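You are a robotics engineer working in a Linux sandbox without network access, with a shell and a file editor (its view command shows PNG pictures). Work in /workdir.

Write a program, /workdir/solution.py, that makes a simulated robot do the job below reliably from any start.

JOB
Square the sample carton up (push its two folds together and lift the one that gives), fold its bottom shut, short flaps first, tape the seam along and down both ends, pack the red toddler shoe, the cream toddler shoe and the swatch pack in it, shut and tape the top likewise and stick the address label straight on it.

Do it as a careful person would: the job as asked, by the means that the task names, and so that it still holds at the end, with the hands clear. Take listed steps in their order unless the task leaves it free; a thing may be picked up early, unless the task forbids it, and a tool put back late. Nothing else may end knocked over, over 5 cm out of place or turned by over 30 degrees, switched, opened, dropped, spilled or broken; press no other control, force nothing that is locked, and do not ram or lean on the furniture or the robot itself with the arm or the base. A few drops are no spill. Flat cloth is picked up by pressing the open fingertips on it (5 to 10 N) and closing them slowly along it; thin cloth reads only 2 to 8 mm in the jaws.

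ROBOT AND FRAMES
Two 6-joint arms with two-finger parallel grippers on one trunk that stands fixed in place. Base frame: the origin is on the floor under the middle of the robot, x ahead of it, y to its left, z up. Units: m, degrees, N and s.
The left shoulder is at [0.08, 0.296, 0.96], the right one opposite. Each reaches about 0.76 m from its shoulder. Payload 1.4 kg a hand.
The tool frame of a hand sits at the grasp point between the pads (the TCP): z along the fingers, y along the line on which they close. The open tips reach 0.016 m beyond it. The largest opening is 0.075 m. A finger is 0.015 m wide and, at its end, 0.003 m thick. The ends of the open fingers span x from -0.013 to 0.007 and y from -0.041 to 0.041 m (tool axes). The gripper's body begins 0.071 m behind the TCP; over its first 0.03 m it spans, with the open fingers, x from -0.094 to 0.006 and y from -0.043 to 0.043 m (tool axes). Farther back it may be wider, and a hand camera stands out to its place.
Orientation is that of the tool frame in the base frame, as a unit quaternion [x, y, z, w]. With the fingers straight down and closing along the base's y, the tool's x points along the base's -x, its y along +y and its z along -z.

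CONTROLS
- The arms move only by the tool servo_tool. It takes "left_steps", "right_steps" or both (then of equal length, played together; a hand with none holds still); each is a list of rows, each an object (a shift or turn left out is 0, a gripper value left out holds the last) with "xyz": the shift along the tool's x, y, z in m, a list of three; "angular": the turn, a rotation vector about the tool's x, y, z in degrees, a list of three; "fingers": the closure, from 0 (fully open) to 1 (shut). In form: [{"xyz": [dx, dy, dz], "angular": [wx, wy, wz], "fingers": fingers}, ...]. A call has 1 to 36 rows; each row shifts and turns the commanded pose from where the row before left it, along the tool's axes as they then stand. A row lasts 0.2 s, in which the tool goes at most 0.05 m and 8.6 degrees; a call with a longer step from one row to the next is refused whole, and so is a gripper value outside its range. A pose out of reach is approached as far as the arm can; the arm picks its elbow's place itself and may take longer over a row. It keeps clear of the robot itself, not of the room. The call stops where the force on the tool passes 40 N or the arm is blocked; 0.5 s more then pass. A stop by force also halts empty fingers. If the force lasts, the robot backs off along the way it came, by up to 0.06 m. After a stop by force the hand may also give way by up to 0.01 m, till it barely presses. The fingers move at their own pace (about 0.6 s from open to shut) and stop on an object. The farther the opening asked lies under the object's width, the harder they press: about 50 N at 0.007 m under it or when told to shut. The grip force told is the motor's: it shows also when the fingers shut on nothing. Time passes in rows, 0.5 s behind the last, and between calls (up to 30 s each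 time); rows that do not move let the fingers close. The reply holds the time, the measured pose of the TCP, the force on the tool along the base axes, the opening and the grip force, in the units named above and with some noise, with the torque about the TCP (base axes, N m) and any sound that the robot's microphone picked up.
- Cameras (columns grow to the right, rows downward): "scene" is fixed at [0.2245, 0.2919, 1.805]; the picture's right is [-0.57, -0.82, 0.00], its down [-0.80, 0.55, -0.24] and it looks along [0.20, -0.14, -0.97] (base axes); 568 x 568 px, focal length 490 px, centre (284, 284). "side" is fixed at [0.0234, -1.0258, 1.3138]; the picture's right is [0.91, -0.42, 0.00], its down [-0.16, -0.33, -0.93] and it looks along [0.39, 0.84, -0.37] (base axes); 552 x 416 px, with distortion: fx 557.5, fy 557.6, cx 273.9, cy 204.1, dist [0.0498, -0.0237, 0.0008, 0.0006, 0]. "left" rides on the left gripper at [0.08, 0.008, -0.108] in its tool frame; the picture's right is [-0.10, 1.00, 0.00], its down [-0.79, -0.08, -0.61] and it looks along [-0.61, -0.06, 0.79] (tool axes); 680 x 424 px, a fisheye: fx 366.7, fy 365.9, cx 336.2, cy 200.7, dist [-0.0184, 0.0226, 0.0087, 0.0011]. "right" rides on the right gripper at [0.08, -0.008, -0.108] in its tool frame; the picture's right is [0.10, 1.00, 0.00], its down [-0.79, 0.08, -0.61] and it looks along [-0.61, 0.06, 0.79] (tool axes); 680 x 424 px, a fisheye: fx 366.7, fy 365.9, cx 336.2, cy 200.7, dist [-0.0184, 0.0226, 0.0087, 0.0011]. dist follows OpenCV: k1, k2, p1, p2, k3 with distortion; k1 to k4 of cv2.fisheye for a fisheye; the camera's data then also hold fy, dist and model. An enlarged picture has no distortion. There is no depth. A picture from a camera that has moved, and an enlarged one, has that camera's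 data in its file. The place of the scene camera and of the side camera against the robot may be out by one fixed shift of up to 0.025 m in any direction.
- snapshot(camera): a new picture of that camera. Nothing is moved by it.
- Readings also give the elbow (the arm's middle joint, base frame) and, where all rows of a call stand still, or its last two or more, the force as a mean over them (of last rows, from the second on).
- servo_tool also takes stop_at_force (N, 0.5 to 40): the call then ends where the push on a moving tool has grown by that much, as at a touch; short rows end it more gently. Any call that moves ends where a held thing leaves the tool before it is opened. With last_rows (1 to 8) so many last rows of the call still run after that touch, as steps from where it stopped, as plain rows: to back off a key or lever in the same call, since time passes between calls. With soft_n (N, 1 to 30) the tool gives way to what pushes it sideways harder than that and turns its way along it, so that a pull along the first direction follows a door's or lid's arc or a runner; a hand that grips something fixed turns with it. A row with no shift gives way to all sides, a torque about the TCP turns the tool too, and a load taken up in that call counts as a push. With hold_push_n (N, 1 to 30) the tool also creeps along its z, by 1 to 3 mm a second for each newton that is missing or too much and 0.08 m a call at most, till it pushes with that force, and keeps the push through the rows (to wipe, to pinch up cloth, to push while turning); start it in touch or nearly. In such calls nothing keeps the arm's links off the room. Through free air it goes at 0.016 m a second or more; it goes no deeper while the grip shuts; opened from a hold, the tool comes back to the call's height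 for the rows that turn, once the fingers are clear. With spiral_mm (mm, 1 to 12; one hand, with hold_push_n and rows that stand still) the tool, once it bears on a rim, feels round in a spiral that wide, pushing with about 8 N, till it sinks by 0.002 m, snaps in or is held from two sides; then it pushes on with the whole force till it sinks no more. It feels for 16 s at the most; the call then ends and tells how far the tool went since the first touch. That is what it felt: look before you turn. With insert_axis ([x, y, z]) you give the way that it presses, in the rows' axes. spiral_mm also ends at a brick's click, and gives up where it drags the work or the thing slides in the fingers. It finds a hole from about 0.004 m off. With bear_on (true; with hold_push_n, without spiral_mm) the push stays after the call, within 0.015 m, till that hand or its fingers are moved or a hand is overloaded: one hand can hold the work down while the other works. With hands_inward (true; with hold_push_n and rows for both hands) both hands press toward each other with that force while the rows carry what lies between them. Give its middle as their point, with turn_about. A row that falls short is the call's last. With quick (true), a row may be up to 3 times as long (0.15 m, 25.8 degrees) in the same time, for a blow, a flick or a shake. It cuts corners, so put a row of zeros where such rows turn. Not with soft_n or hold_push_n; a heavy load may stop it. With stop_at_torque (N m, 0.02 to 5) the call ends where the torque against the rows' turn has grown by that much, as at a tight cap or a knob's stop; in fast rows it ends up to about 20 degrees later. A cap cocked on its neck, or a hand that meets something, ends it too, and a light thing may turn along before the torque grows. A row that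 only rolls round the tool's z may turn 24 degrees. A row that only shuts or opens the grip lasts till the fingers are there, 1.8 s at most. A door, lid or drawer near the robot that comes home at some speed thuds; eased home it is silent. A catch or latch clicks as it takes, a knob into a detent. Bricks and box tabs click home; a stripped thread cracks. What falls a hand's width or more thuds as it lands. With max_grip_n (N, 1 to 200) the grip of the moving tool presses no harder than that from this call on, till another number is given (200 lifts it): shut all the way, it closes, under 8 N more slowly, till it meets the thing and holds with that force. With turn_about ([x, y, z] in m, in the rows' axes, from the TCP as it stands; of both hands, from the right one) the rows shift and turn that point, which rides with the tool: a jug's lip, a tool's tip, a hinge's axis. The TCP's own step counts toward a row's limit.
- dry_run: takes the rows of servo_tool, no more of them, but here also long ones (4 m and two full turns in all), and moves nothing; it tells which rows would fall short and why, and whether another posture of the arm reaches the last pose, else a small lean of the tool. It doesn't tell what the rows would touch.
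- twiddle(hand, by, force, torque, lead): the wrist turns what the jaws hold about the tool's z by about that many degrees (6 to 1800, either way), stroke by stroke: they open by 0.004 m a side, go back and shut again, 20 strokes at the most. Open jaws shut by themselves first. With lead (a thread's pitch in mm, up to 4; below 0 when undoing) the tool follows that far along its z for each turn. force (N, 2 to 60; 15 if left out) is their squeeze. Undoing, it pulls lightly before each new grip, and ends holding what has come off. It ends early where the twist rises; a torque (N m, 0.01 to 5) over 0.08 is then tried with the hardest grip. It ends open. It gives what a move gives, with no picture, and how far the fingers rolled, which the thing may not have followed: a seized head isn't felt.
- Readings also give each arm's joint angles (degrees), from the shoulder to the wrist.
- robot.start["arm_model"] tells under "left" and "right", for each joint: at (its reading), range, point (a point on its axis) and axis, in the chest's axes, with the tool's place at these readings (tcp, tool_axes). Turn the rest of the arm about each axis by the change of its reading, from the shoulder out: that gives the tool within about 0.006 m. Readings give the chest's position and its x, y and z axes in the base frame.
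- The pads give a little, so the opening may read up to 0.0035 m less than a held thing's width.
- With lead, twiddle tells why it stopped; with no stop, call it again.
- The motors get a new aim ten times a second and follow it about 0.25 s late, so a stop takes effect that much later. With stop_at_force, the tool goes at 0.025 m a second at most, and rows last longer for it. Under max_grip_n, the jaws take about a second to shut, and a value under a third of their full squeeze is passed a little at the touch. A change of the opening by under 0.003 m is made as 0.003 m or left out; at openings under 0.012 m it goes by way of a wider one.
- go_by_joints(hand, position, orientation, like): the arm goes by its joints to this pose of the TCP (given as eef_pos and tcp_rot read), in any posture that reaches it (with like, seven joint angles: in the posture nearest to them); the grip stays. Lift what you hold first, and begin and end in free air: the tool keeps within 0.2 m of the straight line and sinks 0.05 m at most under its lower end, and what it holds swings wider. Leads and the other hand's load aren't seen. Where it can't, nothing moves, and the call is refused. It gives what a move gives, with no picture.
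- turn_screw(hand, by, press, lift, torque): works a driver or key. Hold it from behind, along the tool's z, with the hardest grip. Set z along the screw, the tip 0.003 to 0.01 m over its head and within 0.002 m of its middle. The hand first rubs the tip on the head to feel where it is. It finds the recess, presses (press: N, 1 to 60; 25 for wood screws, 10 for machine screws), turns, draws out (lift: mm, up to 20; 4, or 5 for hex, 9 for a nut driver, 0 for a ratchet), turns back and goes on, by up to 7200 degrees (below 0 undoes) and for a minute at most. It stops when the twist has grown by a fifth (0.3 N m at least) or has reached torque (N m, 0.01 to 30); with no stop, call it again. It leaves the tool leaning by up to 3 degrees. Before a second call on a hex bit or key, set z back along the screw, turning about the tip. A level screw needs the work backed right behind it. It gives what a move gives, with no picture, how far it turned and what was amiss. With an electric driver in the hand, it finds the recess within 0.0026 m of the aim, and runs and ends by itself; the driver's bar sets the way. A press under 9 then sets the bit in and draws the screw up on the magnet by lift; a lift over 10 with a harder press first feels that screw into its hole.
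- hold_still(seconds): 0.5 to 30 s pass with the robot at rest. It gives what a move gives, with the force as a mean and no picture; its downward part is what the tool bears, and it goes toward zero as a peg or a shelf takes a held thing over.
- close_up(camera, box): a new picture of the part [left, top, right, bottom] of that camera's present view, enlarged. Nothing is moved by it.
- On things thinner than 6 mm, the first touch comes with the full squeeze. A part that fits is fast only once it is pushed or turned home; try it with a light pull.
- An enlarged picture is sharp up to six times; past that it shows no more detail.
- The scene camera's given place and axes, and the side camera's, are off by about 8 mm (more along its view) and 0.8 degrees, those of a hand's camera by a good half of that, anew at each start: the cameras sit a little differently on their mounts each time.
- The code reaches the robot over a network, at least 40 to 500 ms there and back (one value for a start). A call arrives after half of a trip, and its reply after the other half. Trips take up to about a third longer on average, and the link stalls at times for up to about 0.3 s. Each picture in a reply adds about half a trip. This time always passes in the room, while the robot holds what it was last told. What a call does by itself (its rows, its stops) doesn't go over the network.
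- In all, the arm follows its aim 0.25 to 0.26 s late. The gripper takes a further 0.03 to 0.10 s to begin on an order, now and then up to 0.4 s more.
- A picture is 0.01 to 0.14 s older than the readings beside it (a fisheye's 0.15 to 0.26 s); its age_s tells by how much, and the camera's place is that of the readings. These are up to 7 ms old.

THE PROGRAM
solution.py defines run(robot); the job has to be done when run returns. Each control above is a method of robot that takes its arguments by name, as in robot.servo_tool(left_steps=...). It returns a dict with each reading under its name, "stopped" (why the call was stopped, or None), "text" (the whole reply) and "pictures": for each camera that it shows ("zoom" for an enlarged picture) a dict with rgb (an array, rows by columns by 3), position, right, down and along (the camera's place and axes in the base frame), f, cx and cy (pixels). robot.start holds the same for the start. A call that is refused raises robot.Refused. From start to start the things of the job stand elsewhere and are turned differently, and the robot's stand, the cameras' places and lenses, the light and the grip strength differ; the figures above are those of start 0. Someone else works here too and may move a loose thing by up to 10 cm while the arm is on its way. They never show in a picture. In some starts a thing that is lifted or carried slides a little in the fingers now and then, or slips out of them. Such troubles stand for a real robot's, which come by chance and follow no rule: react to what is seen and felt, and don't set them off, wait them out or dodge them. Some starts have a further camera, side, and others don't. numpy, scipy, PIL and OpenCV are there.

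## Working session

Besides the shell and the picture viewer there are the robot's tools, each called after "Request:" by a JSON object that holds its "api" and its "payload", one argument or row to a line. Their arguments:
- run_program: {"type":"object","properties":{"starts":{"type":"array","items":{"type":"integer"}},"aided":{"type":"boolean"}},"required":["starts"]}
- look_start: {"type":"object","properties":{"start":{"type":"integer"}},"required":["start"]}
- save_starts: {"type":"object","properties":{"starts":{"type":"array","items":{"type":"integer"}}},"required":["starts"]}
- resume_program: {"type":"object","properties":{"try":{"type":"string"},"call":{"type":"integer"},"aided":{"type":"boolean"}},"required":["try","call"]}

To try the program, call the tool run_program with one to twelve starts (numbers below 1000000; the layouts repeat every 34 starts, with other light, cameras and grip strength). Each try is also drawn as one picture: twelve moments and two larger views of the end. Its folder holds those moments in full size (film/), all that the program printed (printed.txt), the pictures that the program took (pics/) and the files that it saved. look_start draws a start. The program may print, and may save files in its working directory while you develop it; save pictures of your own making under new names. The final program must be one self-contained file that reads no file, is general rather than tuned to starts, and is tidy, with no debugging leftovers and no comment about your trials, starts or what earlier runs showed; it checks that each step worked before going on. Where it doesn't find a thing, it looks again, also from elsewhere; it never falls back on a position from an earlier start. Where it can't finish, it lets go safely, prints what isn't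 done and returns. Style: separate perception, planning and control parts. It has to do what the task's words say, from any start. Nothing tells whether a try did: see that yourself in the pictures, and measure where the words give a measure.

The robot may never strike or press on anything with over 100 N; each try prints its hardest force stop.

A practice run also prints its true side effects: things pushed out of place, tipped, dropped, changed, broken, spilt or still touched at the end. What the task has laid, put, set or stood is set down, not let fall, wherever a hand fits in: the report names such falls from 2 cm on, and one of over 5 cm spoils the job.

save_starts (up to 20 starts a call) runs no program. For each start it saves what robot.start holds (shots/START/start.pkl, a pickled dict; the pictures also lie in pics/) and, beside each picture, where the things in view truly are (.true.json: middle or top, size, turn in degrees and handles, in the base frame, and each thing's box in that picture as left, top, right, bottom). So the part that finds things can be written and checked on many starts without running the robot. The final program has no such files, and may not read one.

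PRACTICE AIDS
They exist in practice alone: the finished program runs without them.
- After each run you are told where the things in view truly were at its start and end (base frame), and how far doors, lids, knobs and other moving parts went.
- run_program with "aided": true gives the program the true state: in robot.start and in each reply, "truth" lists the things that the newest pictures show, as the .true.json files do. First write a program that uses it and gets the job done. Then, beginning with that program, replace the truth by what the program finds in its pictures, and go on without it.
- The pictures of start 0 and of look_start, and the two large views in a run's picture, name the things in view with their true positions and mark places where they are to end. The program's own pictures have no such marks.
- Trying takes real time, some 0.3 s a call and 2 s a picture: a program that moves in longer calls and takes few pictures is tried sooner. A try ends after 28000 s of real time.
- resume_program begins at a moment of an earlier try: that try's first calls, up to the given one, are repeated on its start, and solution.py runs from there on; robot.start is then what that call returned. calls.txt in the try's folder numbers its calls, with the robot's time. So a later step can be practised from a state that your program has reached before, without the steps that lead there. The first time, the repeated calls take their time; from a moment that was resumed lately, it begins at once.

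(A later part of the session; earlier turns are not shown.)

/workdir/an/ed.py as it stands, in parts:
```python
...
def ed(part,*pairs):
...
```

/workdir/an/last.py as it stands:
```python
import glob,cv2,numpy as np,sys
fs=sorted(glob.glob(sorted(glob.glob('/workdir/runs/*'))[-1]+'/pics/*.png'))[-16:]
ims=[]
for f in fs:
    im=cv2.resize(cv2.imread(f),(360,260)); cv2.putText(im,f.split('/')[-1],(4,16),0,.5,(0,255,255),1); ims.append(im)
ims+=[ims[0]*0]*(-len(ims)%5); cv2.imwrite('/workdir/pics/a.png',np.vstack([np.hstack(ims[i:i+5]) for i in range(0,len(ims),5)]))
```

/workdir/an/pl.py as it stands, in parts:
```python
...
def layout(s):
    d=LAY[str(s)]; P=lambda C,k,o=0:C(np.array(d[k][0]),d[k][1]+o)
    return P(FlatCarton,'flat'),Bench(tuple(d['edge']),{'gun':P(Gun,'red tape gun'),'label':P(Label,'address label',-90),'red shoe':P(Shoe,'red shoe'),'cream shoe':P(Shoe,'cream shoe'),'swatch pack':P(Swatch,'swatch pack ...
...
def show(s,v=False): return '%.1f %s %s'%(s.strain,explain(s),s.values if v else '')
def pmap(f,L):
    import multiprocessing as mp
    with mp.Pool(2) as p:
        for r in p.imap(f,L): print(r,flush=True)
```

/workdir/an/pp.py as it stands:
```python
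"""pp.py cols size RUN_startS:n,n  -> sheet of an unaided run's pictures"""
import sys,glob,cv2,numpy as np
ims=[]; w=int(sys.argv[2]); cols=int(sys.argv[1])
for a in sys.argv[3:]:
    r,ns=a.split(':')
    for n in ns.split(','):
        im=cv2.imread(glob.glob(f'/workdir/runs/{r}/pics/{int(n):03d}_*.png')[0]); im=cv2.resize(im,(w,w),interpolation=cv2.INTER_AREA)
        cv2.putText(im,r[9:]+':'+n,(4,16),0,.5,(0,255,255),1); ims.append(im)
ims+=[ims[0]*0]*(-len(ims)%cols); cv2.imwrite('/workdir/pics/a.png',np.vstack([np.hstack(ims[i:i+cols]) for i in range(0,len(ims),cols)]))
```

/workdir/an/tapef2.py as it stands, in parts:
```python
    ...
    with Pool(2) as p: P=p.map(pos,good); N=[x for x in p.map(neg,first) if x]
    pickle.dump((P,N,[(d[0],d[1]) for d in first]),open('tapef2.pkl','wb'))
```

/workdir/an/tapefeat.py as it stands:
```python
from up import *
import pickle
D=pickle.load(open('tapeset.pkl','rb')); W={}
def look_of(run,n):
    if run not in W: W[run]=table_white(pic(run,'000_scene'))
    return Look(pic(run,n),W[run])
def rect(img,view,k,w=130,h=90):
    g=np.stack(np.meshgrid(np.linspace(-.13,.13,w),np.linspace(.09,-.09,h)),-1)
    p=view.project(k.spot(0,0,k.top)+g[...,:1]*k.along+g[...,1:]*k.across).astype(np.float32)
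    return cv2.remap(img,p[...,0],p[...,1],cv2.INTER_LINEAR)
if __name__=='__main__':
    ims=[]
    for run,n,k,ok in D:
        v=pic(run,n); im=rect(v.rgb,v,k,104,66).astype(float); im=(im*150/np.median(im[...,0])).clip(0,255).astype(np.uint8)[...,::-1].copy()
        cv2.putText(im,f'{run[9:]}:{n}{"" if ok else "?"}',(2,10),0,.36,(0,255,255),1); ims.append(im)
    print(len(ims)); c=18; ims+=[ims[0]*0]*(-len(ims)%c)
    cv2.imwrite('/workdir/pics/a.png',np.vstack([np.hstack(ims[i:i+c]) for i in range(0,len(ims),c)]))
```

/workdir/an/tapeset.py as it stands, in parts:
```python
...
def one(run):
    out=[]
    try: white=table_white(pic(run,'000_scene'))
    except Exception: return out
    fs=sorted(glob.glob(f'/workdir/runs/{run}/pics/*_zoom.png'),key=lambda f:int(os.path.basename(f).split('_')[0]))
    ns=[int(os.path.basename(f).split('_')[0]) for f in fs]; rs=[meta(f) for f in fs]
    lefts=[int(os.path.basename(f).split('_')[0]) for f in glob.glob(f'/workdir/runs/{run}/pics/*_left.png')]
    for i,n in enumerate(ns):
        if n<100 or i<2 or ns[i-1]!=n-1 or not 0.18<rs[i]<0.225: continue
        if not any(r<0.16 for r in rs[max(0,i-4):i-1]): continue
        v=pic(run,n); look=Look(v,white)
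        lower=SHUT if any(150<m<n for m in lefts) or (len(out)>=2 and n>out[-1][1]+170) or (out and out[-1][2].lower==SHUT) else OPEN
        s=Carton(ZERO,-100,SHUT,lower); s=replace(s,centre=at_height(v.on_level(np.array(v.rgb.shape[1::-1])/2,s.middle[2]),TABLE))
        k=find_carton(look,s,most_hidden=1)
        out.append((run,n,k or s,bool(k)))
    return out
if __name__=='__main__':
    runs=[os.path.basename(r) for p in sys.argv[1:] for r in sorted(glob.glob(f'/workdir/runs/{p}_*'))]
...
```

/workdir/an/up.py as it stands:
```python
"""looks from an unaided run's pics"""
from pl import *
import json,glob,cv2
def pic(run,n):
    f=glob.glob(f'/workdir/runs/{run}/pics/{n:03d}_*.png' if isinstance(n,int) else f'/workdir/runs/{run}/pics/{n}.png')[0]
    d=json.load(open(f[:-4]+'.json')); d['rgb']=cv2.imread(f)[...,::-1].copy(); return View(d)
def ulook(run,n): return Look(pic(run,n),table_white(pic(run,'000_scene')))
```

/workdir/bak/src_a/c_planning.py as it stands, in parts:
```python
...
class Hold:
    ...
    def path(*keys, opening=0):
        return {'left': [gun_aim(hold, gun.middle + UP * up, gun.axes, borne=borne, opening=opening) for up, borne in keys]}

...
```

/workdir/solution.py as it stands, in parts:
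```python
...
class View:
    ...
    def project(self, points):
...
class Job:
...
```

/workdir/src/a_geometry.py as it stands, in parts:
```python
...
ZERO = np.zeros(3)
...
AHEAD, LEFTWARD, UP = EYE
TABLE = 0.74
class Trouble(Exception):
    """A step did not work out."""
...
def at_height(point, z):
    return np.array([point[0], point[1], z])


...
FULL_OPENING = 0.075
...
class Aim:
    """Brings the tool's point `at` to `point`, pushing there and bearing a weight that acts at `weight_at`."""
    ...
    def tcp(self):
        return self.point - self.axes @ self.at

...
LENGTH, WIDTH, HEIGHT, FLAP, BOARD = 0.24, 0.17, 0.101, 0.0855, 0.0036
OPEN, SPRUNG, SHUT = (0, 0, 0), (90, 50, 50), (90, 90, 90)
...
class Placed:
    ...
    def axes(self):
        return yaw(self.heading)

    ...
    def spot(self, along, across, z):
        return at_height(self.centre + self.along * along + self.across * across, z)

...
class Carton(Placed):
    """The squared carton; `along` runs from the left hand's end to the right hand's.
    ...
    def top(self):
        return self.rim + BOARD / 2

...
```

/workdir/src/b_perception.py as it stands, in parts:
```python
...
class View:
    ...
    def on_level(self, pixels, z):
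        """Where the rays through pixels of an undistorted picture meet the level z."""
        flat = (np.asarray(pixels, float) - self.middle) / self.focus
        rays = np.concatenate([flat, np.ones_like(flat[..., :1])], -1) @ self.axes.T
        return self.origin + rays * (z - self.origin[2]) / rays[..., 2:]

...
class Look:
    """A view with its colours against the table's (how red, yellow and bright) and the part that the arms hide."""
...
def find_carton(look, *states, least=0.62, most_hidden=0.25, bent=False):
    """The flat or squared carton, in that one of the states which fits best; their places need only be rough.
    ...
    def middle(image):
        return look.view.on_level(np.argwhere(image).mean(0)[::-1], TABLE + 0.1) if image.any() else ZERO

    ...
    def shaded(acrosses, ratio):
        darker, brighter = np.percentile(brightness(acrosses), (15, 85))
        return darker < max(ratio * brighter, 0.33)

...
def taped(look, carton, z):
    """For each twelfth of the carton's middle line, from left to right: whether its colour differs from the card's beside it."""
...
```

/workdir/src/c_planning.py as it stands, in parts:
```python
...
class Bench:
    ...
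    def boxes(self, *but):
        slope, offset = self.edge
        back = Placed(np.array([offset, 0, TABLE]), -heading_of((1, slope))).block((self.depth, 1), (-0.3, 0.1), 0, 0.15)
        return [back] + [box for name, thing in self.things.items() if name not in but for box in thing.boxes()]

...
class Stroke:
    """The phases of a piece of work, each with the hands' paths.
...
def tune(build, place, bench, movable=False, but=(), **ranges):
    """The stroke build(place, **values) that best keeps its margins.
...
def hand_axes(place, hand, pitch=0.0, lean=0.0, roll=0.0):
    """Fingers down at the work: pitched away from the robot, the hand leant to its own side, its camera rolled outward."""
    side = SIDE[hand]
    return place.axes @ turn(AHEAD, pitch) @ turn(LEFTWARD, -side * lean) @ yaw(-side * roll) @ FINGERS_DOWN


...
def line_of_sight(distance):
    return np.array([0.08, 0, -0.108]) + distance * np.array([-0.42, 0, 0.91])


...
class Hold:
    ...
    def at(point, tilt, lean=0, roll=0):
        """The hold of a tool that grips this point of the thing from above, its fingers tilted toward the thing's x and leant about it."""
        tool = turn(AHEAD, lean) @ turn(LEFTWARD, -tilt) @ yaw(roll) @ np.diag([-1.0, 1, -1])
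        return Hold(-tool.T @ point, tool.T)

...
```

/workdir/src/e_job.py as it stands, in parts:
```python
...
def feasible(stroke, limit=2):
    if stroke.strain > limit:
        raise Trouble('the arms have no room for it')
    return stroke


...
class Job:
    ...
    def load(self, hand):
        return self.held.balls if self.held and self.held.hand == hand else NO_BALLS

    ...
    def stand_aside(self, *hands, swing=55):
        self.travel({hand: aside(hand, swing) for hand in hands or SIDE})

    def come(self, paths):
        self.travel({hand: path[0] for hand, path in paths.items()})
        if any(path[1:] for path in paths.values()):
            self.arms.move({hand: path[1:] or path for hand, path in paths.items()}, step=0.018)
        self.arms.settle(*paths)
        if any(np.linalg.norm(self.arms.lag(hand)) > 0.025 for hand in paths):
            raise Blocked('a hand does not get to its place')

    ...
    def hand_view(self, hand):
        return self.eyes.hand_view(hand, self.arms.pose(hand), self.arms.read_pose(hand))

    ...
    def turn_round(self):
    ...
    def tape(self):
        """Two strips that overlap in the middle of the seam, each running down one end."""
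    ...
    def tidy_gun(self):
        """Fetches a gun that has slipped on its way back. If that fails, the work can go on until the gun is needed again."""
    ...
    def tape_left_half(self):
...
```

Request:
{"api": "resume_program", "payload": {
  "try": "115_start253",
  "call": 332
}}

```text
start 253: the program ran to its end; ended at 867 s after 28 calls; force stops 0; side effects: parcel left is still touched; picture: runs/118_start253/film.png
truly, at the start (base frame, m): sample carton middle [0.367, -0.029, 0.742], turned -79.0 degrees; toddler shoe middle [0.65, 0.369, 0.762], turned 7.0 degrees; sample carton inside top [0.323, -0.037, 0.828], turned -79.0 degrees; toddler shoe middle [0.297, 0.407, 0.763], turned 74.0 degrees; swatch pack middle [0.397, 0.338, 0.752], turned 37.0 degrees; address label middle [0.434, -0.396, 0.815], turned -118.0 degrees; red tape gun middle [0.445, 0.153, 0.769], turned 7.0 degrees; label feeder middle [0.457, -0.408, 0.777], turned -118.0 degrees; sample carton left wall middle [0.36, 0.006, 0.749], turned to 2.0 degrees (shut 90.0, open 0.0); sample carton right bottom flap middle [0.317, -0.247, 0.745], turned to -0.0 degrees (shut 90.0, open 0.0); sample carton left top flap middle [0.449, 0.022, 0.749], turned to 0.0 degrees (shut 90.0, open 0.0); sample carton left bottom flap middle [0.272, -0.011, 0.749], turned to 0.0 degrees (shut 90.0, open 0.0); sample carton back bottom flap middle [0.306, -0.213, 0.752], turned to 0.0 degrees (shut 90.0, open 0.0); sample carton front top flap middle [0.459, -0.011, 0.742], turned to 0.0 degrees (shut 90.0, open 0.0); sample carton front bottom flap middle [0.275, -0.046, 0.742], turned to 0.0 degrees (shut 90.0, open 0.0); sample carton back wall middle [0.399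, -0.196, 0.752], turned to 178.0 degrees (shut 90.0, open 0.0)
truly, at the end (base frame, m): sample carton middle [0.336, -0.206, 0.844], turned 85.0 degrees; toddler shoe middle [0.65, 0.369, 0.762], turned 7.0 degrees; sample carton inside top [0.433, -0.211, 0.827], turned 85.0 degrees; toddler shoe middle [0.297, 0.407, 0.763], turned 74.0 degrees; swatch pack middle [0.397, 0.338, 0.752], turned 37.0 degrees; address label middle [0.434, -0.396, 0.815], turned -118.0 degrees; sample carton left wall middle [0.409, -0.334, 0.845], turned to 87.7 degrees (shut 90.0, open 0.0); sample carton left top flap middle [0.381, -0.349, 0.929], turned to 0.1 degrees (shut 90.0, open 0.0); sample carton left bottom flap middle [0.425, -0.284, 0.81], turned to 91.4 degrees (shut 90.0, open 0.0); red tape gun middle [0.442, 0.151, 0.769], turned 6.0 degrees; label feeder middle [0.457, -0.408, 0.777], turned -118.0 degrees; sample carton back wall middle [0.501, -0.224, 0.896], turned to 92.3 degrees (shut 90.0, open 0.0); sample carton front bottom flap middle [0.393, -0.204, 0.809], turned to 90.2 degrees (shut 90.0, open 0.0); sample carton back bottom flap middle [0.476, -0.209, 0.836], turned to 90.4 degrees (shut 90.0, open 0.0); sample carton back top flap middle [0.472, -0.24, 0.984], turned to -0.7 degrees (shut 90.0, open 0.0); sample carton front top flap middle [0.308, -0.222, 0.932], turned to 1.2 degrees (shut 90.0, open 0.0)
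truly, parts that move: sample carton left wall turns from 90 (shut) to 0 (open) degrees: 2 at the start, 2 to 87.7 on the way, 87.7 at the end; sample carton right bottom flap turns from 90 (shut) to 0 (open) degrees: -0 at the start, -0 to 98.5 on the way, 98.5 at the end; sample carton left top flap turns from 90 (shut) to 0 (open) degrees: 0 at the start, 0 to 0.1 on the way, 0.1 at the end; sample carton left bottom flap turns from 90 (shut) to 0 (open) degrees: 0 at the start, 0 to 92.7 on the way, 91.4 at the end; sample carton back bottom flap turns from 90 (shut) to 0 (open) degrees: 0 at the start, 0 to 90.5 on the way, 90.4 at the end; sample carton front top flap turns from 90 (shut) to 0 (open) degrees: 0 at the start, 0 to 1.2 on the way, 1.2 at the end; sample carton front bottom flap turns from 90 (shut) to 0 (open) degrees: 0 at the start, 0 to 90.3 on the way, 90.2 at the end; sample carton back wall turns from 90 (shut) to 0 (open) degrees: 178 at the start, 92.3 to 178 on the way, 92.3 at the end
left (0, 0.01, 0.15) (25, 0, 0) [[0.4333, 0.0755, 0.9682], [-2.4, 1.9, -1.1], [0.4043, -0.2835, 0.8581], [3.1, -0.9, -1.4]] None []
left (0, -0.17, 0) (0, 0, 0) [[0.4304, 0.0572, 0.963], [-5.6, 1.1, -2.1], [0.4045, -0.2836, 0.858], [4.2, -0.7, -1.3]] None []
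left (0, 0, -0.15) (0, 0, 0) [[0.4053, 0.0693, 0.8196], [0.2, 0.1, 0.8], [0.4047, -0.2837, 0.8579], [3.8, -0.3, -0.6]] None []
left (0, 0.06, 0) (0, 0, 0) [[0.4024, 0.1291, 0.8013], [3.9, -1.2, -1.3], [0.4048, -0.2837, 0.8578], [3.4, -1.1, -1.6]] None []
left (0, 0.025, 0) (0, 0, 0) [[0.4032, 0.1537, 0.8017], [3.8, -0.8, -1.4], [0.4048, -0.2837, 0.8578], [3.3, -1.4, -0.5]] None []
right (0, -0.02, 0.005) (0, 0, 0) [[0.4033, 0.1537, 0.8017], [3.5, -0.4, -1.0], [0.4027, -0.3006, 0.8623], [-1.2, 1.4, -1.6]] None []
left (0, 0.025, 0) (0, 0, 0) [[0.4036, 0.1783, 0.8017], [3.6, -1.1, -1.7], [0.4001, -0.3009, 0.8633], [-2.4, 0.2, -1.3]] None []
right (0, -0.02, 0.005) (0, 0, 0) [[0.4035, 0.1785, 0.8018], [3.6, -1.4, -1.5], [0.4069, -0.3209, 0.8756], [-3.8, 2.4, -0.5]] None []
left (0, 0.025, 0) (0, 0, 0) [[0.4046, 0.2024, 0.8017], [4.1, -0.3, -1.5], [0.4069, -0.321, 0.8759], [-3.0, 2.5, -0.4]] None []
right (0, -0.02, 0.005) (0, 0, 0) [[0.4046, 0.2024, 0.8017], [4.0, -0.7, -1.1], [0.4072, -0.3345, 0.8807], [-3.2, 5.1, -2.7]] None []
left (0, 0.025, 0) (0, 0, 0) [[0.4071, 0.2276, 0.8021], [3.6, -1.3, -0.9], [0.4073, -0.3354, 0.8806], [-4.1, 4.9, -2.8]] None []
right (0, -0.02, 0.005) (0, 0, 0) [[0.4071, 0.2277, 0.8022], [3.3, -1.1, -0.4], [0.4071, -0.3482, 0.8829], [-4.2, 7.0, -3.1]] None []
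left (0, 0.025, 0) (0, 0, 0) [[0.4099, 0.2535, 0.8016], [2.8, -0.5, -1.6], [0.407, -0.3485, 0.8833], [-2.7, 6.7, -3.4]] None []
right (0, -0.02, 0.005) (0, 0, 0) [[0.4099, 0.2536, 0.8015], [3.4, -0.3, -1.2], [0.4069, -0.3486, 0.8834], [-4.4, 7.4, -3.3]] None []
```

```bash
cd /workdir; cp bak/solution_run115.py solution.py; python3 an/last.py
```

```text
(no output)
```

View /workdir/pics/a.png

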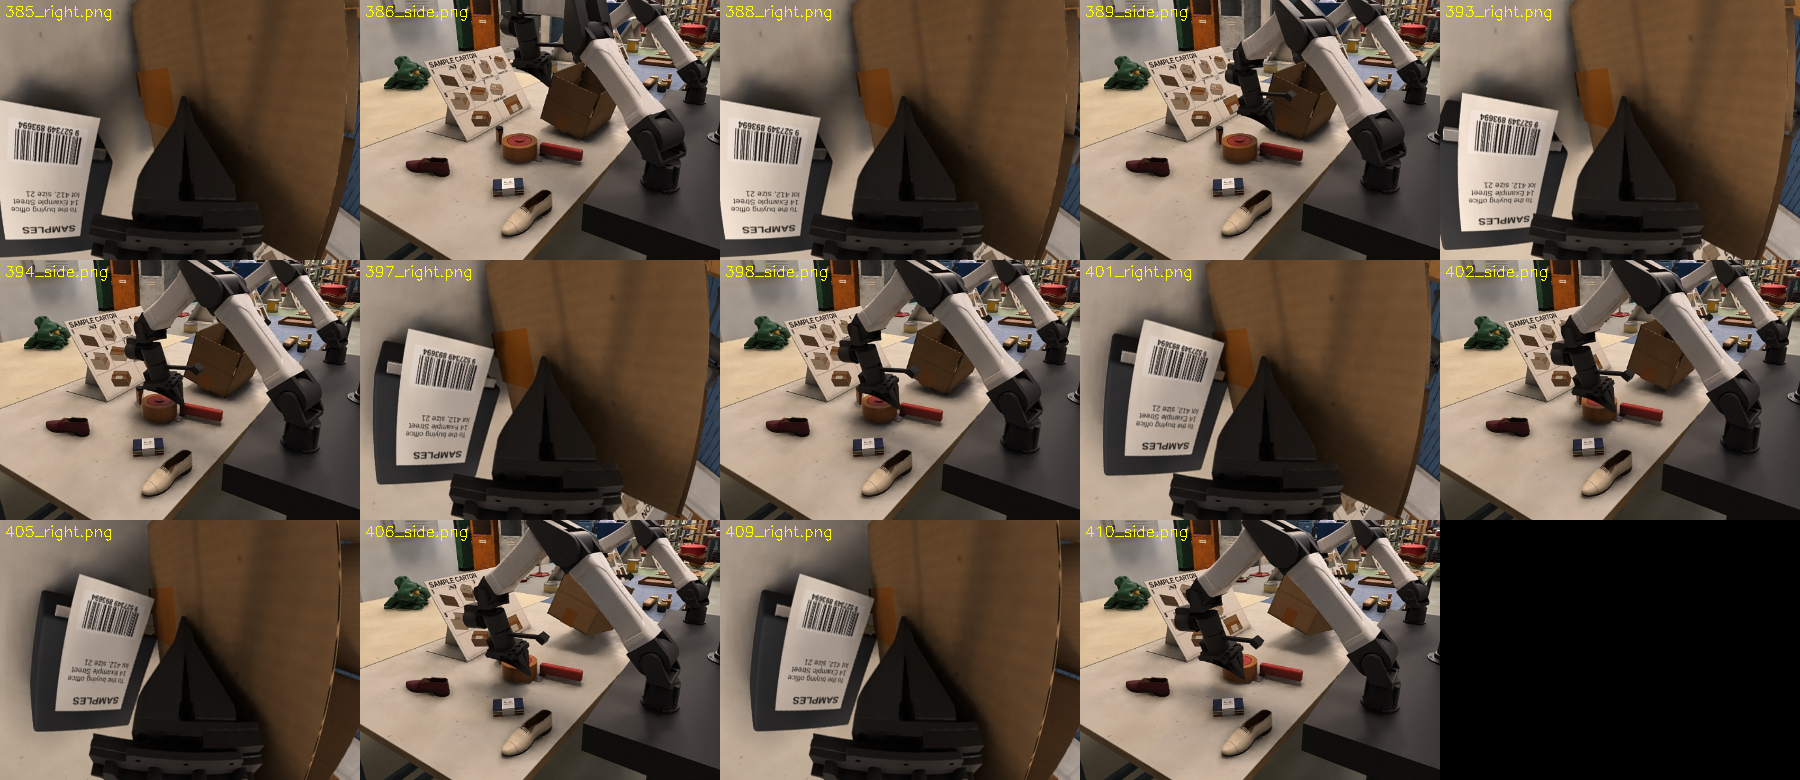

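```bash
cd /workdir; sed -n 86,134p src/c_planning.py; sed -n 234,281p src/c_planning.py; sed -n 737,769p src/c_planning.py; grep -n "class Carton" -A62 src/a_geometry.py | head -90; cat an/ed.py; cat an/fake2.py
```

```text
class Stroke:
    """The phases of a piece of work, each with the hands' paths.

    All of a hand but its first `bare` balls keeps off the boxes of the `work`, with a margin that is smaller by `snug`.
    """
    phases: dict
    work: list = ()
    bare: int = len(FINGER_BALLS)
    snug: float = 0.0
    load: np.ndarray = field(default_factory=NO_BALLS.copy)
    gaps: list = ()
    result: object = None
    place: object = None
    strain: float = 0.0
    cost: float = 0.0

    @property
    def sound(self):
        return self.strain < 0.8

    def gets_to(self, name, boxes):
        """Whether a phase is within the arms' limits, with the hands at most brushing the boxes."""
        return all(inverse(hand, aim.tcp, aim.axes)[1] > 2 and gap_to_boxes(balls_at(hand, [aim]), boxes)[0] > -0.007
                   for hand, path in self.phases[name].items() for aim in path)

    def tracks(self):
        """Each hand's aims through all phases, in step."""
        tracks = {hand: [] for paths in self.phases.values() for hand in paths}
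        for paths in self.phases.values():
            count = max(len(path) for path in paths.values())
            for hand, track in tracks.items():
                path = paths.get(hand) or track[-1:] or next(later[hand][:1] for later in self.phases.values() if hand in later)
                track += path + path[-1:] * (count - len(path))
        return tracks

    def strains(self, boxes):
        """For each aim and each limit: 0 while the margin is kept, 1 at the limit."""
        slacks, gaps, arms = [], [self.gaps], []
        for hand, track in self.tracks().items():
            joints, slack = inverse(hand, np.array([aim.tcp for aim in track]), np.array([aim.axes for aim in track]))
            balls = arm_balls(hand, joints, [aim.opening for aim in track], self.load if hand == 'left' else NO_BALLS)
            own = np.concatenate([balls[:, :len(FINGER_BALLS) + len(HAND_BALLS)], balls[:, -len(LINK_RADII):]], axis=1)
            slacks.append(slack)
            gaps += [gap_to_boxes(own, boxes), gap_to_boxes(own[:, self.bare:], self.work) + self.snug, gap_to_robot_and_table(own)]
            arms.append(balls)
        if len(arms) == 2:
            gaps.append(gap_between(*arms) - 0.004)
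        return np.concatenate([1 - np.concatenate(slacks) / JOINT_MARGIN, 1 - np.concatenate(gaps) / CLEARANCE]).clip(0)

def hand_axes(place, hand, pitch=0.0, lean=0.0, roll=0.0):
    """Fingers down at the work: pitched away from the robot, the hand leant to its own side, its camera rolled outward."""
    side = SIDE[hand]
    return place.axes @ turn(AHEAD, pitch) @ turn(LEFTWARD, -side * lean) @ yaw(-side * roll) @ FINGERS_DOWN


def both(aim, *keys, hands=tuple(SIDE)):
    return {hand: [aim(hand, *key) for key in keys] for hand in hands}


def of_hand(hand, left, right):
    return left if hand == 'left' else right


# --- Looking with the hands ---

def line_of_sight(distance):
    return np.array([0.08, 0, -0.108]) + distance * np.array([-0.42, 0, 0.91])


def plan_peek(spot, bench, work):
    """The nearer hand's camera looks down on a spot of the table."""
    hand = 'left' if spot[1] > 0 else 'right'

    def build(place, distance, **angles):
        aim = Aim(place.centre, hand_axes(place, hand, **angles), FULL_OPENING, at=line_of_sight(distance))
        return Stroke({'come': {hand: [aim]}}, [UNSEEN_THINGS, *work], 0)

    return tune(build, Placed(at_height(spot, TABLE), -90), bench, distance=(0.28, 0.42, 0.48), pitch=(-20, 0, 40), lean=(-30, 0, 30))


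def plan_sight(flat, bench, pitch, lean, roll):
    """Both hands' cameras look at the flat carton."""
    def build(place, distance, apart, nearer, **angles):
        def aim(hand):
            axes = hand_axes(place, hand, *(angles[f'{hand}_{name}'] for name in ('pitch', 'lean', 'roll')))
            return Aim(place.spot(-SIDE[hand] * apart, -nearer, TABLE), axes, FULL_OPENING, at=line_of_sight(distance))

        return Stroke({'come': both(aim, ())},
                      [place.block((-0.5, 0.5), (-0.3, 0.3), 0, 0.08), place.block((-0.012, 0.012), (-1, 1), 0, 1), ROUND_TRUNK], 0)

    angles = {f'{hand}_{name}': (angle - 25, angle, angle + 25, 2) for hand in SIDE
              for name, angle in (('pitch', pitch), ('lean', lean), ('roll', roll))}
    return tune(build, Placed(flat.centre, -90), bench, distance=(0.24, 0.32, 0.36), apart=(0, 0.04, 0.12), nearer=(-0.06, 0, 0.1), **angles)


# --- The flat carton ---

def tape_phases(carton, tilt, top_angle, leg_angle, lean, along):
    """The right hand holds the flaps down; the roller runs from past the seam's middle to the left end and down the wall."""
    out = -carton.along

    def holder(up, opening, force, against=0):
        return Aim(carton.spot(along, 0, carton.top + up), hand_axes(carton, 'right', 0, lean, 90), opening, out * against - UP * force)

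    def roller(run, up, angle, push=ZERO):
        c, s = cos_sin(angle)
        head, side = -UP * c - out * s, UP * s - out * c
        against_drift = np.interp(run, (-0.02, 0.045, 0.117, 0.12), (0.004, 0.007, 0.003, -0.005))
        point = carton.spot(-run, against_drift, carton.top + up)
        return gun_aim(tilt, point, np.column_stack([head, side, np.cross(head, side)]), Gun.ROLLER, push=push)

    radius = Gun.ROLLER_RADIUS
    wall = LENGTH / 2 + BOARD + radius
    return {'come': {'right': [holder(0.09, FULL_OPENING, 0), holder(0.055, FULL_OPENING, 0)]},
            'hold': {'right': [holder(0.03, FULL_OPENING, 0), holder(0.015, 0.064, 7), holder(0.002, 0.056, 15)]},
            'over': {'left': [roller(0.03, 0.07, top_angle + 4), roller(-0.02, 0.035, top_angle)]},
            'press': {'left': [roller(-0.02, radius, top_angle), roller(-0.02, radius, top_angle, -UP * 10)]},
            'seam': {'left': [roller(0.045, radius, top_angle, -UP * 10)]},
            'end': {'left': [roller(0.117, radius, top_angle, -UP * 10)]},
            'round': {'left': [roller(0.117, radius + 0.002, top_angle), roller(wall + 0.024, radius + 0.002, leg_angle),
                               roller(wall + 0.024, -0.003, leg_angle)]},
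            'lean': {'left': [roller(wall, -0.003, leg_angle, -out * force) for force in (0, 8)],
                     'right': [holder(0.002, 0.056, 15), holder(0.002, 0.056, 17, 5)]},
            'leg': {'left': [roller(wall, -depth, leg_angle, -out * 8) for depth in (0.016, 0.03, 0.044, 0.057)]},
            'ease': {'left': [roller(wall, -0.057, leg_angle)], 'right': [holder(0.002, 0.056, 15)]},
            'cut': {'left': [roller(wall + 0.02, -0.057, leg_angle), roller(0.26, -0.04, leg_angle + 6)]},
            'go': {'left': [roller(0.25, 0.03, leg_angle + 8)]},
            'release': {'right': [holder(0.002, 0.056, 0), holder(0.05, 0.056, 0)]}}


257:class Carton(Placed):
258-    """The squared carton; `along` runs from the left hand's end to the right hand's.
259-
260-    `upper` and `lower` hold the angles of the (short, near, far) flaps; while the carton lies, `upper` is its near end.
261-    """
262-    upper: tuple = OPEN
263-    lower: tuple = OPEN
264-    lying: bool = False
265-    shear: float = 0.0
266-
267-    @property
268-    def middle(self):
269-        if self.lying:
270-            return at_height(self.centre, TABLE + WIDTH / 2 * cos_sin(self.shear)[0] + BOARD)
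271-        return at_height(self.centre, TABLE + HEIGHT / 2 + (FLAP if self.lower == OPEN else BOARD / 2))
272-
273-    @property
274-    def balance_point(self):
275-        """The empty carton's centre of weight, which lies toward its open end."""
276-        return self.middle + (-self.across if self.lying else UP) * 0.013 * ((self.upper == OPEN) - (self.lower == OPEN))
277-
278-    @property
279-    def rim(self):
280-        """Height of the upper long flaps' creases."""
281-        return self.middle[2] + HEIGHT / 2
282-
283-    @property
284-    def top(self):
285-        return self.rim + BOARD / 2
286-
287-    def tipped(self):
288-        """The carton after a quarter turn in which its near side goes up."""
289-        if self.lying:
290-            return replace(self, lying=False)
291-        return replace(self, lying=True, upper=self.lower, lower=self.upper, shear=0.0)
292-
293-    def flattened(self):
294-        """The lying carton as it would be if it fell flat."""
295-        return FlatCarton(self.spot(WIDTH / 2 * (1 + cos_sin(self.shear)[1]), 0, TABLE), self.heading)
296-
297-    def on_flap(self, outward, angle, radius, gap=0.0):
298-        """A point over an upper flap, given the way that its wall faces, and the direction that folds the flap."""
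299-        short = abs(outward @ self.along) > 0.5
300-        c, s = cos_sin(angle)
301-        crease = at_height(self.centre + outward * (LENGTH if short else WIDTH) / 2, self.rim - BOARD * short)
302-        folding = -UP * s - outward * c
303-        return crease + (UP * c - outward * s) * radius - folding * gap, folding
304-
305-    def hollow(self):
306-        """The room between the walls and the open flaps."""
307-        return self.block((-LENGTH / 2, LENGTH / 2), (-WIDTH / 2, WIDTH / 2), 0, self.rim + FLAP - TABLE)
308-
309-    def surround(self):
310-        """Thick walls round the hollow, which no part of a hand can straddle."""
311-        hollow = self.hollow()
312-        return [replace(hollow, centre=hollow.centre + sign * way) for sign in (1, -1) for way in (self.along * LENGTH, self.across * WIDTH)]
313-
314-    def boxes(self):
315-        side, tube = (UP, -self.across) if self.lying else (self.across, UP)
316-        side = turn(tube, self.shear) @ side
317-        panels = []
318-        for kind, run, size, offset in ((0, side, WIDTH, self.along * (LENGTH + BOARD) / 2),
319-                                        (1, self.along, LENGTH, side * (WIDTH + BOARD) / 2)):
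import glob
def ed(part,*pairs):
    f=glob.glob(f'/workdir/src/{part}_*.py')[0] if len(part)==1 else '/workdir/'+part; s=open(f).read()
    for a,b in zip(pairs[::2],pairs[1::2]):
        if isinstance(a,tuple):
            assert s.count(a[0])==1,(s.count(a[0]),a[0]); i=s.index(a[0]); j=s.index(a[1],i+1) if a[1] else len(s); s=s[:i]+b+s[j:]
        else:
            assert s.count(a)==1,(s.count(a),a); s=s.replace(a,b)
    open(f,'w').write(s)
"""dry check of the job with an ideal robot and ideal sight"""
from pl import *
import pl as PL
m=src('a','b','c','d','e'); from scipy.spatial.transform import Rotation as Rot
def one(n):
    flat,bench=layout(n); cv=lambda o:getattr(m,type(o).__name__)(o.centre,o.heading); out=[]
    class Fake:
        class Refused(Exception): pass
        def __init__(s): s.start=pickle.load(open(f'/workdir/shots/{n}/start.pkl','rb')); s.r=dict(s.start,text='heard rip',stopped=None); s.calls=0
        def servo_tool(s,**kw):
            for h in SIDE:
                p=np.array(s.r[h+'_eef_pos']); R=Rot.from_quat(s.r[h+'_tcp_rot'])
                for row in kw.get(h+'_steps',[]):
                    p=p+R.apply(row.get('xyz',[0,0,0])); R=R*Rot.from_rotvec(np.radians(row.get('angular',[0,0,0])))
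                    if 'fingers' in row: s.r[h+'_grip_width']=(1-row['fingers'])*.075 or {25:.04,200:.02}.get(kw.get('max_grip_n'),0)
                s.r[h+'_eef_pos']=p; s.r[h+'_tcp_rot']=R.as_quat(); s.r[h+'_joint angles']=np.insert(inverse(h,p,R.as_matrix())[0],2,0)
            s.calls+=1; s.r['time']+=.8+.2*len(kw.get('left_steps') or kw['right_steps']); return dict(s.r)
        def hold_still(s,seconds): s.r['time']+=seconds; return dict(s.r)
    r=Fake(); m.JOINT_FRICTION=m.JOINT_FRICTION*0; m.JOINT_STIFFNESS=m.JOINT_STIFFNESS*0+1e3; j=m.Job(r)
    def sc(e,*a): j.carton=e
    j.see_carton=sc; j.see_thing=lambda n,*a:j.bench.things[n]; j.look=lambda *a:None; m.find_label_on_carton=lambda l,c,*a:(m.label_on(c,0),c); m.find_label_on_feeder=lambda l:None; j.hand_view=lambda h:None; m.is_background=lambda v:False; m.find_held_gun=lambda *a:(0,m.ZERO); m.find_carton=lambda *a,**k:None; m.taped=lambda *a:[True]*12; j.holds=lambda *a:True; j.see_short_flaps_down=lambda:None; j.long_flap_angles=lambda:j.carton.upper[1:]
    fr=M.find_route; hd=m.Job.handle
    def h2(s,*o):
        if s.strain>1.1: out.append('[handle %.1f]'%s.strain)
        if 'squeeze' in s.phases and s.result.lying==j.carton.lying:
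            mid=lambda q:sum(s.phases['work'][h][int(round(q*8))].point for h in m.SIDE)/2; w=np.r_[(s.result.centre-j.carton.centre)[:2],s.result.heading-j.carton.heading]; g=np.min([j.bench.room_for(j.carton.moved(*w*k)) for k in np.linspace(0,1,9)],0)
            ds={k:min(b.distance(m.edge_points([j.carton.moved(*(mid(q)-mid(0))[:2],w[2]*q).block((-.12,.12),(-.085,.085),.02,.075)])).min() for b in v.boxes() for q in np.linspace(0,1,9)) for k,v in j.bench.things.items()}; k=min(ds,key=ds.get); out.extend(['[%s %d: %s h%d + %s]'%(k,ds[k]*1000,(j.carton.centre[:2]*1000).round(),j.carton.heading,(w*(1000,1000,1)).round())]*int(ds[k]<.016)); out.extend(['[edge %d]'%(g[0]*1000)]*int(g[0]<-.04))
        hd(j,s,*o)
    j.handle=h2
    def r2(p):
        s=m.Job.ready(j,p)
        if s.strain>1: out.append('[strain %.1f]'%s.strain)
        return s
    j.ready=r2
    def fr2(*a):
        w=fr(*a)
        if w[1]>.003: out.append('[route %s %d]'%(a[0][0],w[1]*1000))
        z=forward(a[0],w[0])[0][:,2]
        if len(a[4]) and z.max()>max(z[0],z[-1])+.07: out.append('[high %s %.2f]'%(j.held.name[:3],z.max()))
        return w
    m.find_route=fr2
    j.stand_aside(swing=70)
    for a in m.SIGHTS: j.come(m.plan_sight(cv(flat),j.bench,*a).phases['come'])
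    j.stand_aside(swing=95); j.carton=cv(flat); j.bench=m.Bench(bench.edge,{k:cv(v) for k,v in bench.things.items()}); j.gun_home=j.bench.things['gun']; t0=time.time()
    for i,(name,step) in list(enumerate(j.steps()))[1:]:
        out.append('%d:'%i)
        try: step()
        except m.Trouble as e: out.append('TROUBLE %s'%e); break
    out=[o for o,p in zip(out,out[1:]+[':']) if not(o[-1]==p[-1]==':')]
    return '%d cpu %d calls %d t %d '%(n,time.time()-t0,r.calls,r.r['time'])+' '.join(out)
pmap(one,[int(a) for a in sys.argv[1:]] or range(34))
```

```bash
cd /workdir/an; python3 - <<'EOF'
from ed import ed
ed('b',("def taped(look, carton, z):","def flap_angle"),'''def seam_spots(carton, z):
    """The middles of the twelfths of the carton's middle line, from left to right."""
    return [carton.spot(along, 0, z) for along in (np.arange(12) - 5.5) * LENGTH / 12]


def band_contrast(look, spot, along, sides):
    """How much redder, yellower and brighter a band of the tape's width is at a spot than what lies to these sides of it."""
    def colour(*offsets):
        points = [spot + along * step + side * offset for step in (-0.003, 0, 0.003) for side in sides for offset in offsets]
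        return np.median([look.at(look.red, points), look.at(look.yellow, points), np.log(look.at(look.bright, points)) / 2], axis=1)

    return colour(0.008, 0.014) - colour(0.034, 0.04)


def is_tape(look, spot, along, across):
    """Tape is redder than the card to either side of it, or brighter where it gleams; a gap or a shadow is neither."""
    return all(band_contrast(look, spot, along, [side]) @ (1, 0, 1) > 0.025 for side in (across, -across))


''',
"""    plain, has_tape = not shaded(open_end * np.linspace(-0.04, 0.075, 6), 0.7), np.mean(taped(look, carton, z)) > 0.4
""","""    plain = not shaded(open_end * np.linspace(-0.04, 0.075, 6), 0.7)
    contrasts = [band_contrast(look, spot, carton.along, (carton.across, -carton.across)) for spot in seam_spots(carton, z)]
    has_tape = np.mean(np.linalg.norm(contrasts, axis=1) > 0.05) > 0.4
""")
ed('c',"def plan_sight(flat",'''def plan_see_end(carton, bench):
    """The left hand's camera faces the carton's left end wall."""
    def build(carton, distance, **angles):
        aim = Aim(carton.on_left_end(0.03), hand_axes(carton, 'left', **angles), FULL_OPENING, at=line_of_sight(distance))
        sight = aim.axes @ (line_of_sight(distance) - line_of_sight(0))
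        return Stroke({'come': {'left': [aim]}}, carton.boxes(), 0, gaps=[sight @ carton.along - 0.6 * distance])

    return tune(build, carton, bench, distance=(0.22, 0.28, 0.36), pitch=(-25, 0, 25), lean=(5, 30, 50), roll=(20, 60, 100))


def plan_sight(flat''')
ed('a',"    def hollow(self):",'''    def on_left_end(self, depth):
        """A point on the middle line of the left end wall, so far under its top."""
        return self.spot(-LENGTH / 2 - BOARD, 0, self.top - depth)

    def hollow(self):''')
ed('e',("    def tape(self):","    def tidy_gun"),'''    def tape(self):
        """Strips that overlap in the middle of the seam, each running down one end."""
        self.flaps_free = True
        for turns in range(4):
            if turns:
                self.turn_round()
            seam = self.tape_left_half()
            self.tidy_gun()
            if turns and all(seam):
                return
        raise Trouble('the tape does not cover the whole seam')

''',
"""    def tape_left_half(self):
""",'''    def tape_left_half(self):
        """Tells which twelfths of the seam are then under tape."""
''',
("        laid, self.strip_laid = self.strip_laid, False","    def use_gun"),'''        runs_down, seam = self.strip_laid and self.see_tape_down_end(), self.see_seam()
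        self.strip_laid = False
        if not all(seam[:6]):
            trim.farther = min(trim.farther + 0.005 * (not seam[0]), 0.012)
            trim.sways += not all(seam[1:6]) or trim.farther > 0.007
            raise Trouble('the tape does not cover the seam')
        self.carton = replace(self.carton, upper=SHUT, shear=0.0)
        if not runs_down:
            raise Trouble('the tape does not run down the end')
        return seam

''',
"    def search(self, known):",'''    def see_seam(self):
        """Which twelfths of the seam, from left to right, are under tape."""
        carton, spots = self.carton, seam_spots(self.carton, self.carton.top)
        for swing in (55, 95):
            self.stand_aside(swing=swing)
            look = self.look(carton.middle, 0.2)
            if look.at(look.hidden, spots).max() < 0.5:
                break
        return [is_tape(look, spot, carton.along, carton.across) for spot in spots]

    def see_tape_down_end(self):
        self.come(feasible(plan_see_end(self.carton, self.bench)).phases['come'])
        look = Look(self.hand_view('left'), self.eyes.white)
        return all(is_tape(look, self.carton.on_left_end(depth), UP, self.carton.across) for depth in (0.015, 0.03))

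    def search(self, known):''')
EOF
cat > tapef3.py <<'EOF'
from tapefeat import *
from tapeset import meta
import os
from multiprocessing import Pool
def score(look,k): return np.array([min(band_contrast(look,s,k.along,[side])@(1,0,1) for side in (k.across,-k.across)) for s in seam_spots(k,k.top)])
def pos(d): return d[0],d[1],score(look_of(d[0],d[1]),d[2])
def neg(d):
    run,m=d[:2]; look=look_of(run,m); k=next(x[2] for x in D if x[0]==run and x[1]>m)
    c=find_carton(look,replace(k,upper=SPRUNG),most_hidden=1); return run,m,score(look,replace(c,upper=SHUT))
def fin(run):
    f=sorted(glob.glob(f'/workdir/runs/{run}/pics/*_zoom.png'))[-1]; n=int(os.path.basename(f)[:3]); look=look_of(run,n); v=look.view
    s=Carton(ZERO,-90,SHUT,SHUT); s=replace(s,centre=at_height(v.on_level(np.array(v.rgb.shape[1::-1])/2,s.middle[2]),TABLE)); k=find_carton(look,s,most_hidden=1)
    return k and (run,n,score(look,k))
if __name__=='__main__':
    np.set_printoptions(precision=3,suppress=True,linewidth=200)
    N0=pickle.load(open('tapef2.pkl','rb'))[1]
    runs=[r for r in sorted({d[0] for d in D}) if 'packed' in open(f'/workdir/runs/{r}/printed.txt').read()]
    with Pool(2) as p: P=p.map(pos,[d for d in D if d[3]]); N=p.map(neg,N0); F=[x for x in p.map(fin,runs) if x]
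    sh=lambda L,f:[(round(float(f(x[2])),3),x[0][9:],x[1]) for x in sorted(L,key=lambda x:f(x[2]))]
    print('pos',sh(P,lambda s:s[:6].min())[:14]); print('neg',sh(N,lambda s:s[:6].min())[-8:]); print('ends',len(F),sh(F,lambda s:s[[0,1,10,11]].min())[:8])
EOF
time python3 tapef3.py
cat > seeend.py <<'EOF'
from tapefeat import *
def one(d):
    run,n,k,ok=d; flat,bench=layout(int(run[9:])%34)
    if k.lower==SHUT:
        for t in ('red shoe','cream shoe','swatch pack'): del bench.things[t]
    s=M.plan_see_end(k,bench); a=s.phases['come']['left'][0]; sight=a.axes@(line_of_sight(1)-line_of_sight(0))
    return '%s %s %s sight %s tcp %s'%(run[9:],pl(k),show(s,True),(k.axes.T@sight).round(2),a.tcp.round(2))
pmap(one,[d for d in D if d[3]][::5])
EOF
python3 seeend.py | sort -k5 -n | (head -4; echo; tail -12)
```

```text
pos [(-1.433, '260', 183), (-0.003, '260', 299), (-0.002, '231', 664), (0.001, '241', 525), (0.046, '233', 618), (0.05, '180', 210), (0.054, '233', 718), (0.083, '162', 510), (0.086, '240', 496), (0.091, '233', 310), (0.091, '240', 272), (0.095, '240', 203), (0.097, '162', 603), (0.098, '162', 259)]
neg [(-0.003, '291', 454), (-0.002, '170', 452), (-0.001, '219', 497), (-0.001, '162', 472), (0.0, '225', 465), (0.002, '221', 468), (0.11, '184', 497), (0.129, '161', 509)]
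ends 74 [(0.0, '164', 603), (0.069, '233', 758), (0.103, '162', 645), (0.105, '182', 671), (0.115, '240', 600), (0.117, '242', 669), (0.121, '291', 630), (0.124, '236', 589)]
161 (0.40 -0.15 -99) 0.0  {'distance': 0.279, 'pitch': 0.905, 'lean': 30.0, 'roll': 60.0} sight [ 0.77  0.22 -0.6 ] tcp [0.42 0.08 1.01]
162 (0.42 -0.12 -96) 0.0  {'distance': 0.279, 'pitch': 1.0, 'lean': 30.0, 'roll': 60.0} sight [ 0.77  0.22 -0.6 ] tcp [0.43 0.11 1.01]
163 (0.42 -0.07 -91) 0.0  {'distance': 0.28, 'pitch': 0.0, 'lean': 30.0, 'roll': 60.0} sight [ 0.77  0.21 -0.61] tcp [0.4  0.15 1.01]
164 (0.49 -0.09 -105) 0.0  {'distance': 0.278, 'pitch': 6.0, 'lean': 30.0, 'roll': 60.0} sight [ 0.77  0.27 -0.58] tcp [0.52 0.13 0.92]

'lean': 29.0, 'roll': 60.0} sight [ 0.76  0.29 -0.58] tcp [0.48 0.08 0.92]
real	0m29.649s
user	0m53.560s
sys	0m3.022s
```

```bash
cd /workdir/an; python3 seeend.py 2>&1 | awk '{print $5}' | sort | uniq -c; python3 pp.py 4 400 $(ls ../runs | grep start184 | tail -1):497 $(ls ../runs | grep '083_start161'):509 083_start164:603 112_start231:664; ls ../runs | grep "start184\|start161\|start164\|start231"
```

```text
     61 0.0
083_start161
083_start164
085_start164
087_start164
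088_start164
089_start164
090_start164
091_start164
092_start164
093_start184
112_start231
```

View /workdir/pics/a.png

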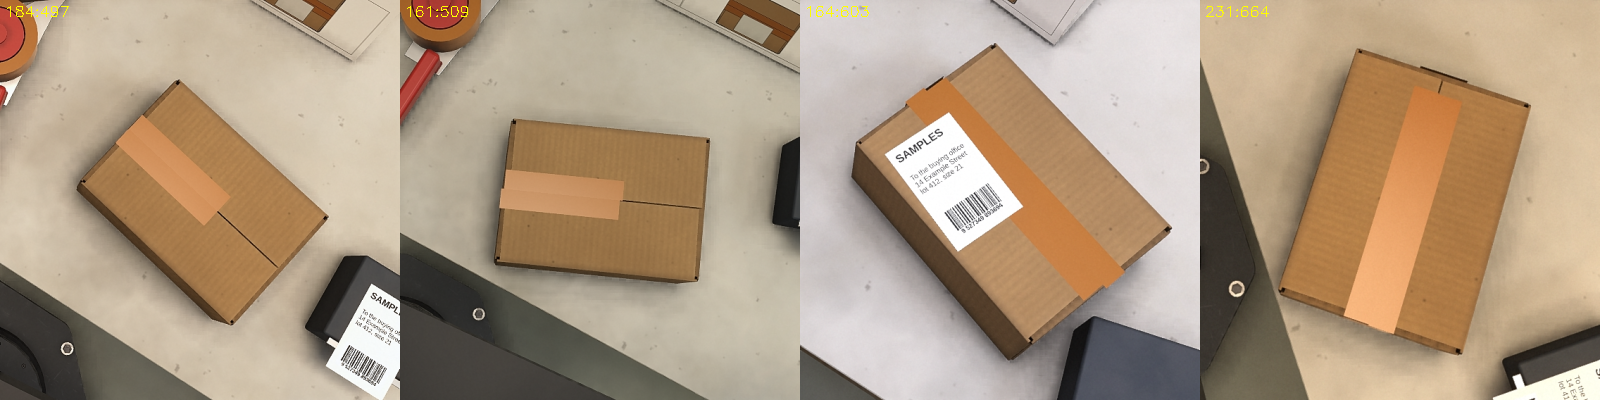

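```bash
cd /workdir/an; python3 - <<'EOF'
from ed import ed
ed('an/fake2.py',"m.taped=lambda *a:[True]*12;","m.is_tape=lambda *a:True; m.Look=lambda *a:None; j.see_seam=lambda:(j.stand_aside(),[True]*12)[1];")
EOF
time python3 fake2.py 3 15 22 29; cd ..; cat src/[a-e]_*.py > solution.py; (cd an; python3 lint.py); cp -r src bak/src_c26a
cat >> solution.py <<'EOF'


_steps = Job.steps
Job.steps = lambda self: _steps(self)[:6]
_is_tape = is_tape
def is_tape(look, spot, along, across):
    print('up' if along is UP else 'top', [band_contrast(look, spot, along, [side]).round(2).tolist() for side in (across, -across)] if along is UP else _is_tape(look, spot, along, across), look.view.project(spot).round() if along is UP else '', end='; ')
    return _is_tape(look, spot, along, across)
EOF
python3 -m py_compile solution.py
```

```text
3 cpu 38 calls 382 t 1351 
15 cpu 43 calls 376 t 1317 
22 cpu 42 calls 363 t 1289 
29 cpu 39 calls 369 t 1317 
Counter({130: 76, 140: 10, 150: 1}) 3054
real	1m24.416s
user	2m41.818s
sys	0m2.197s
```

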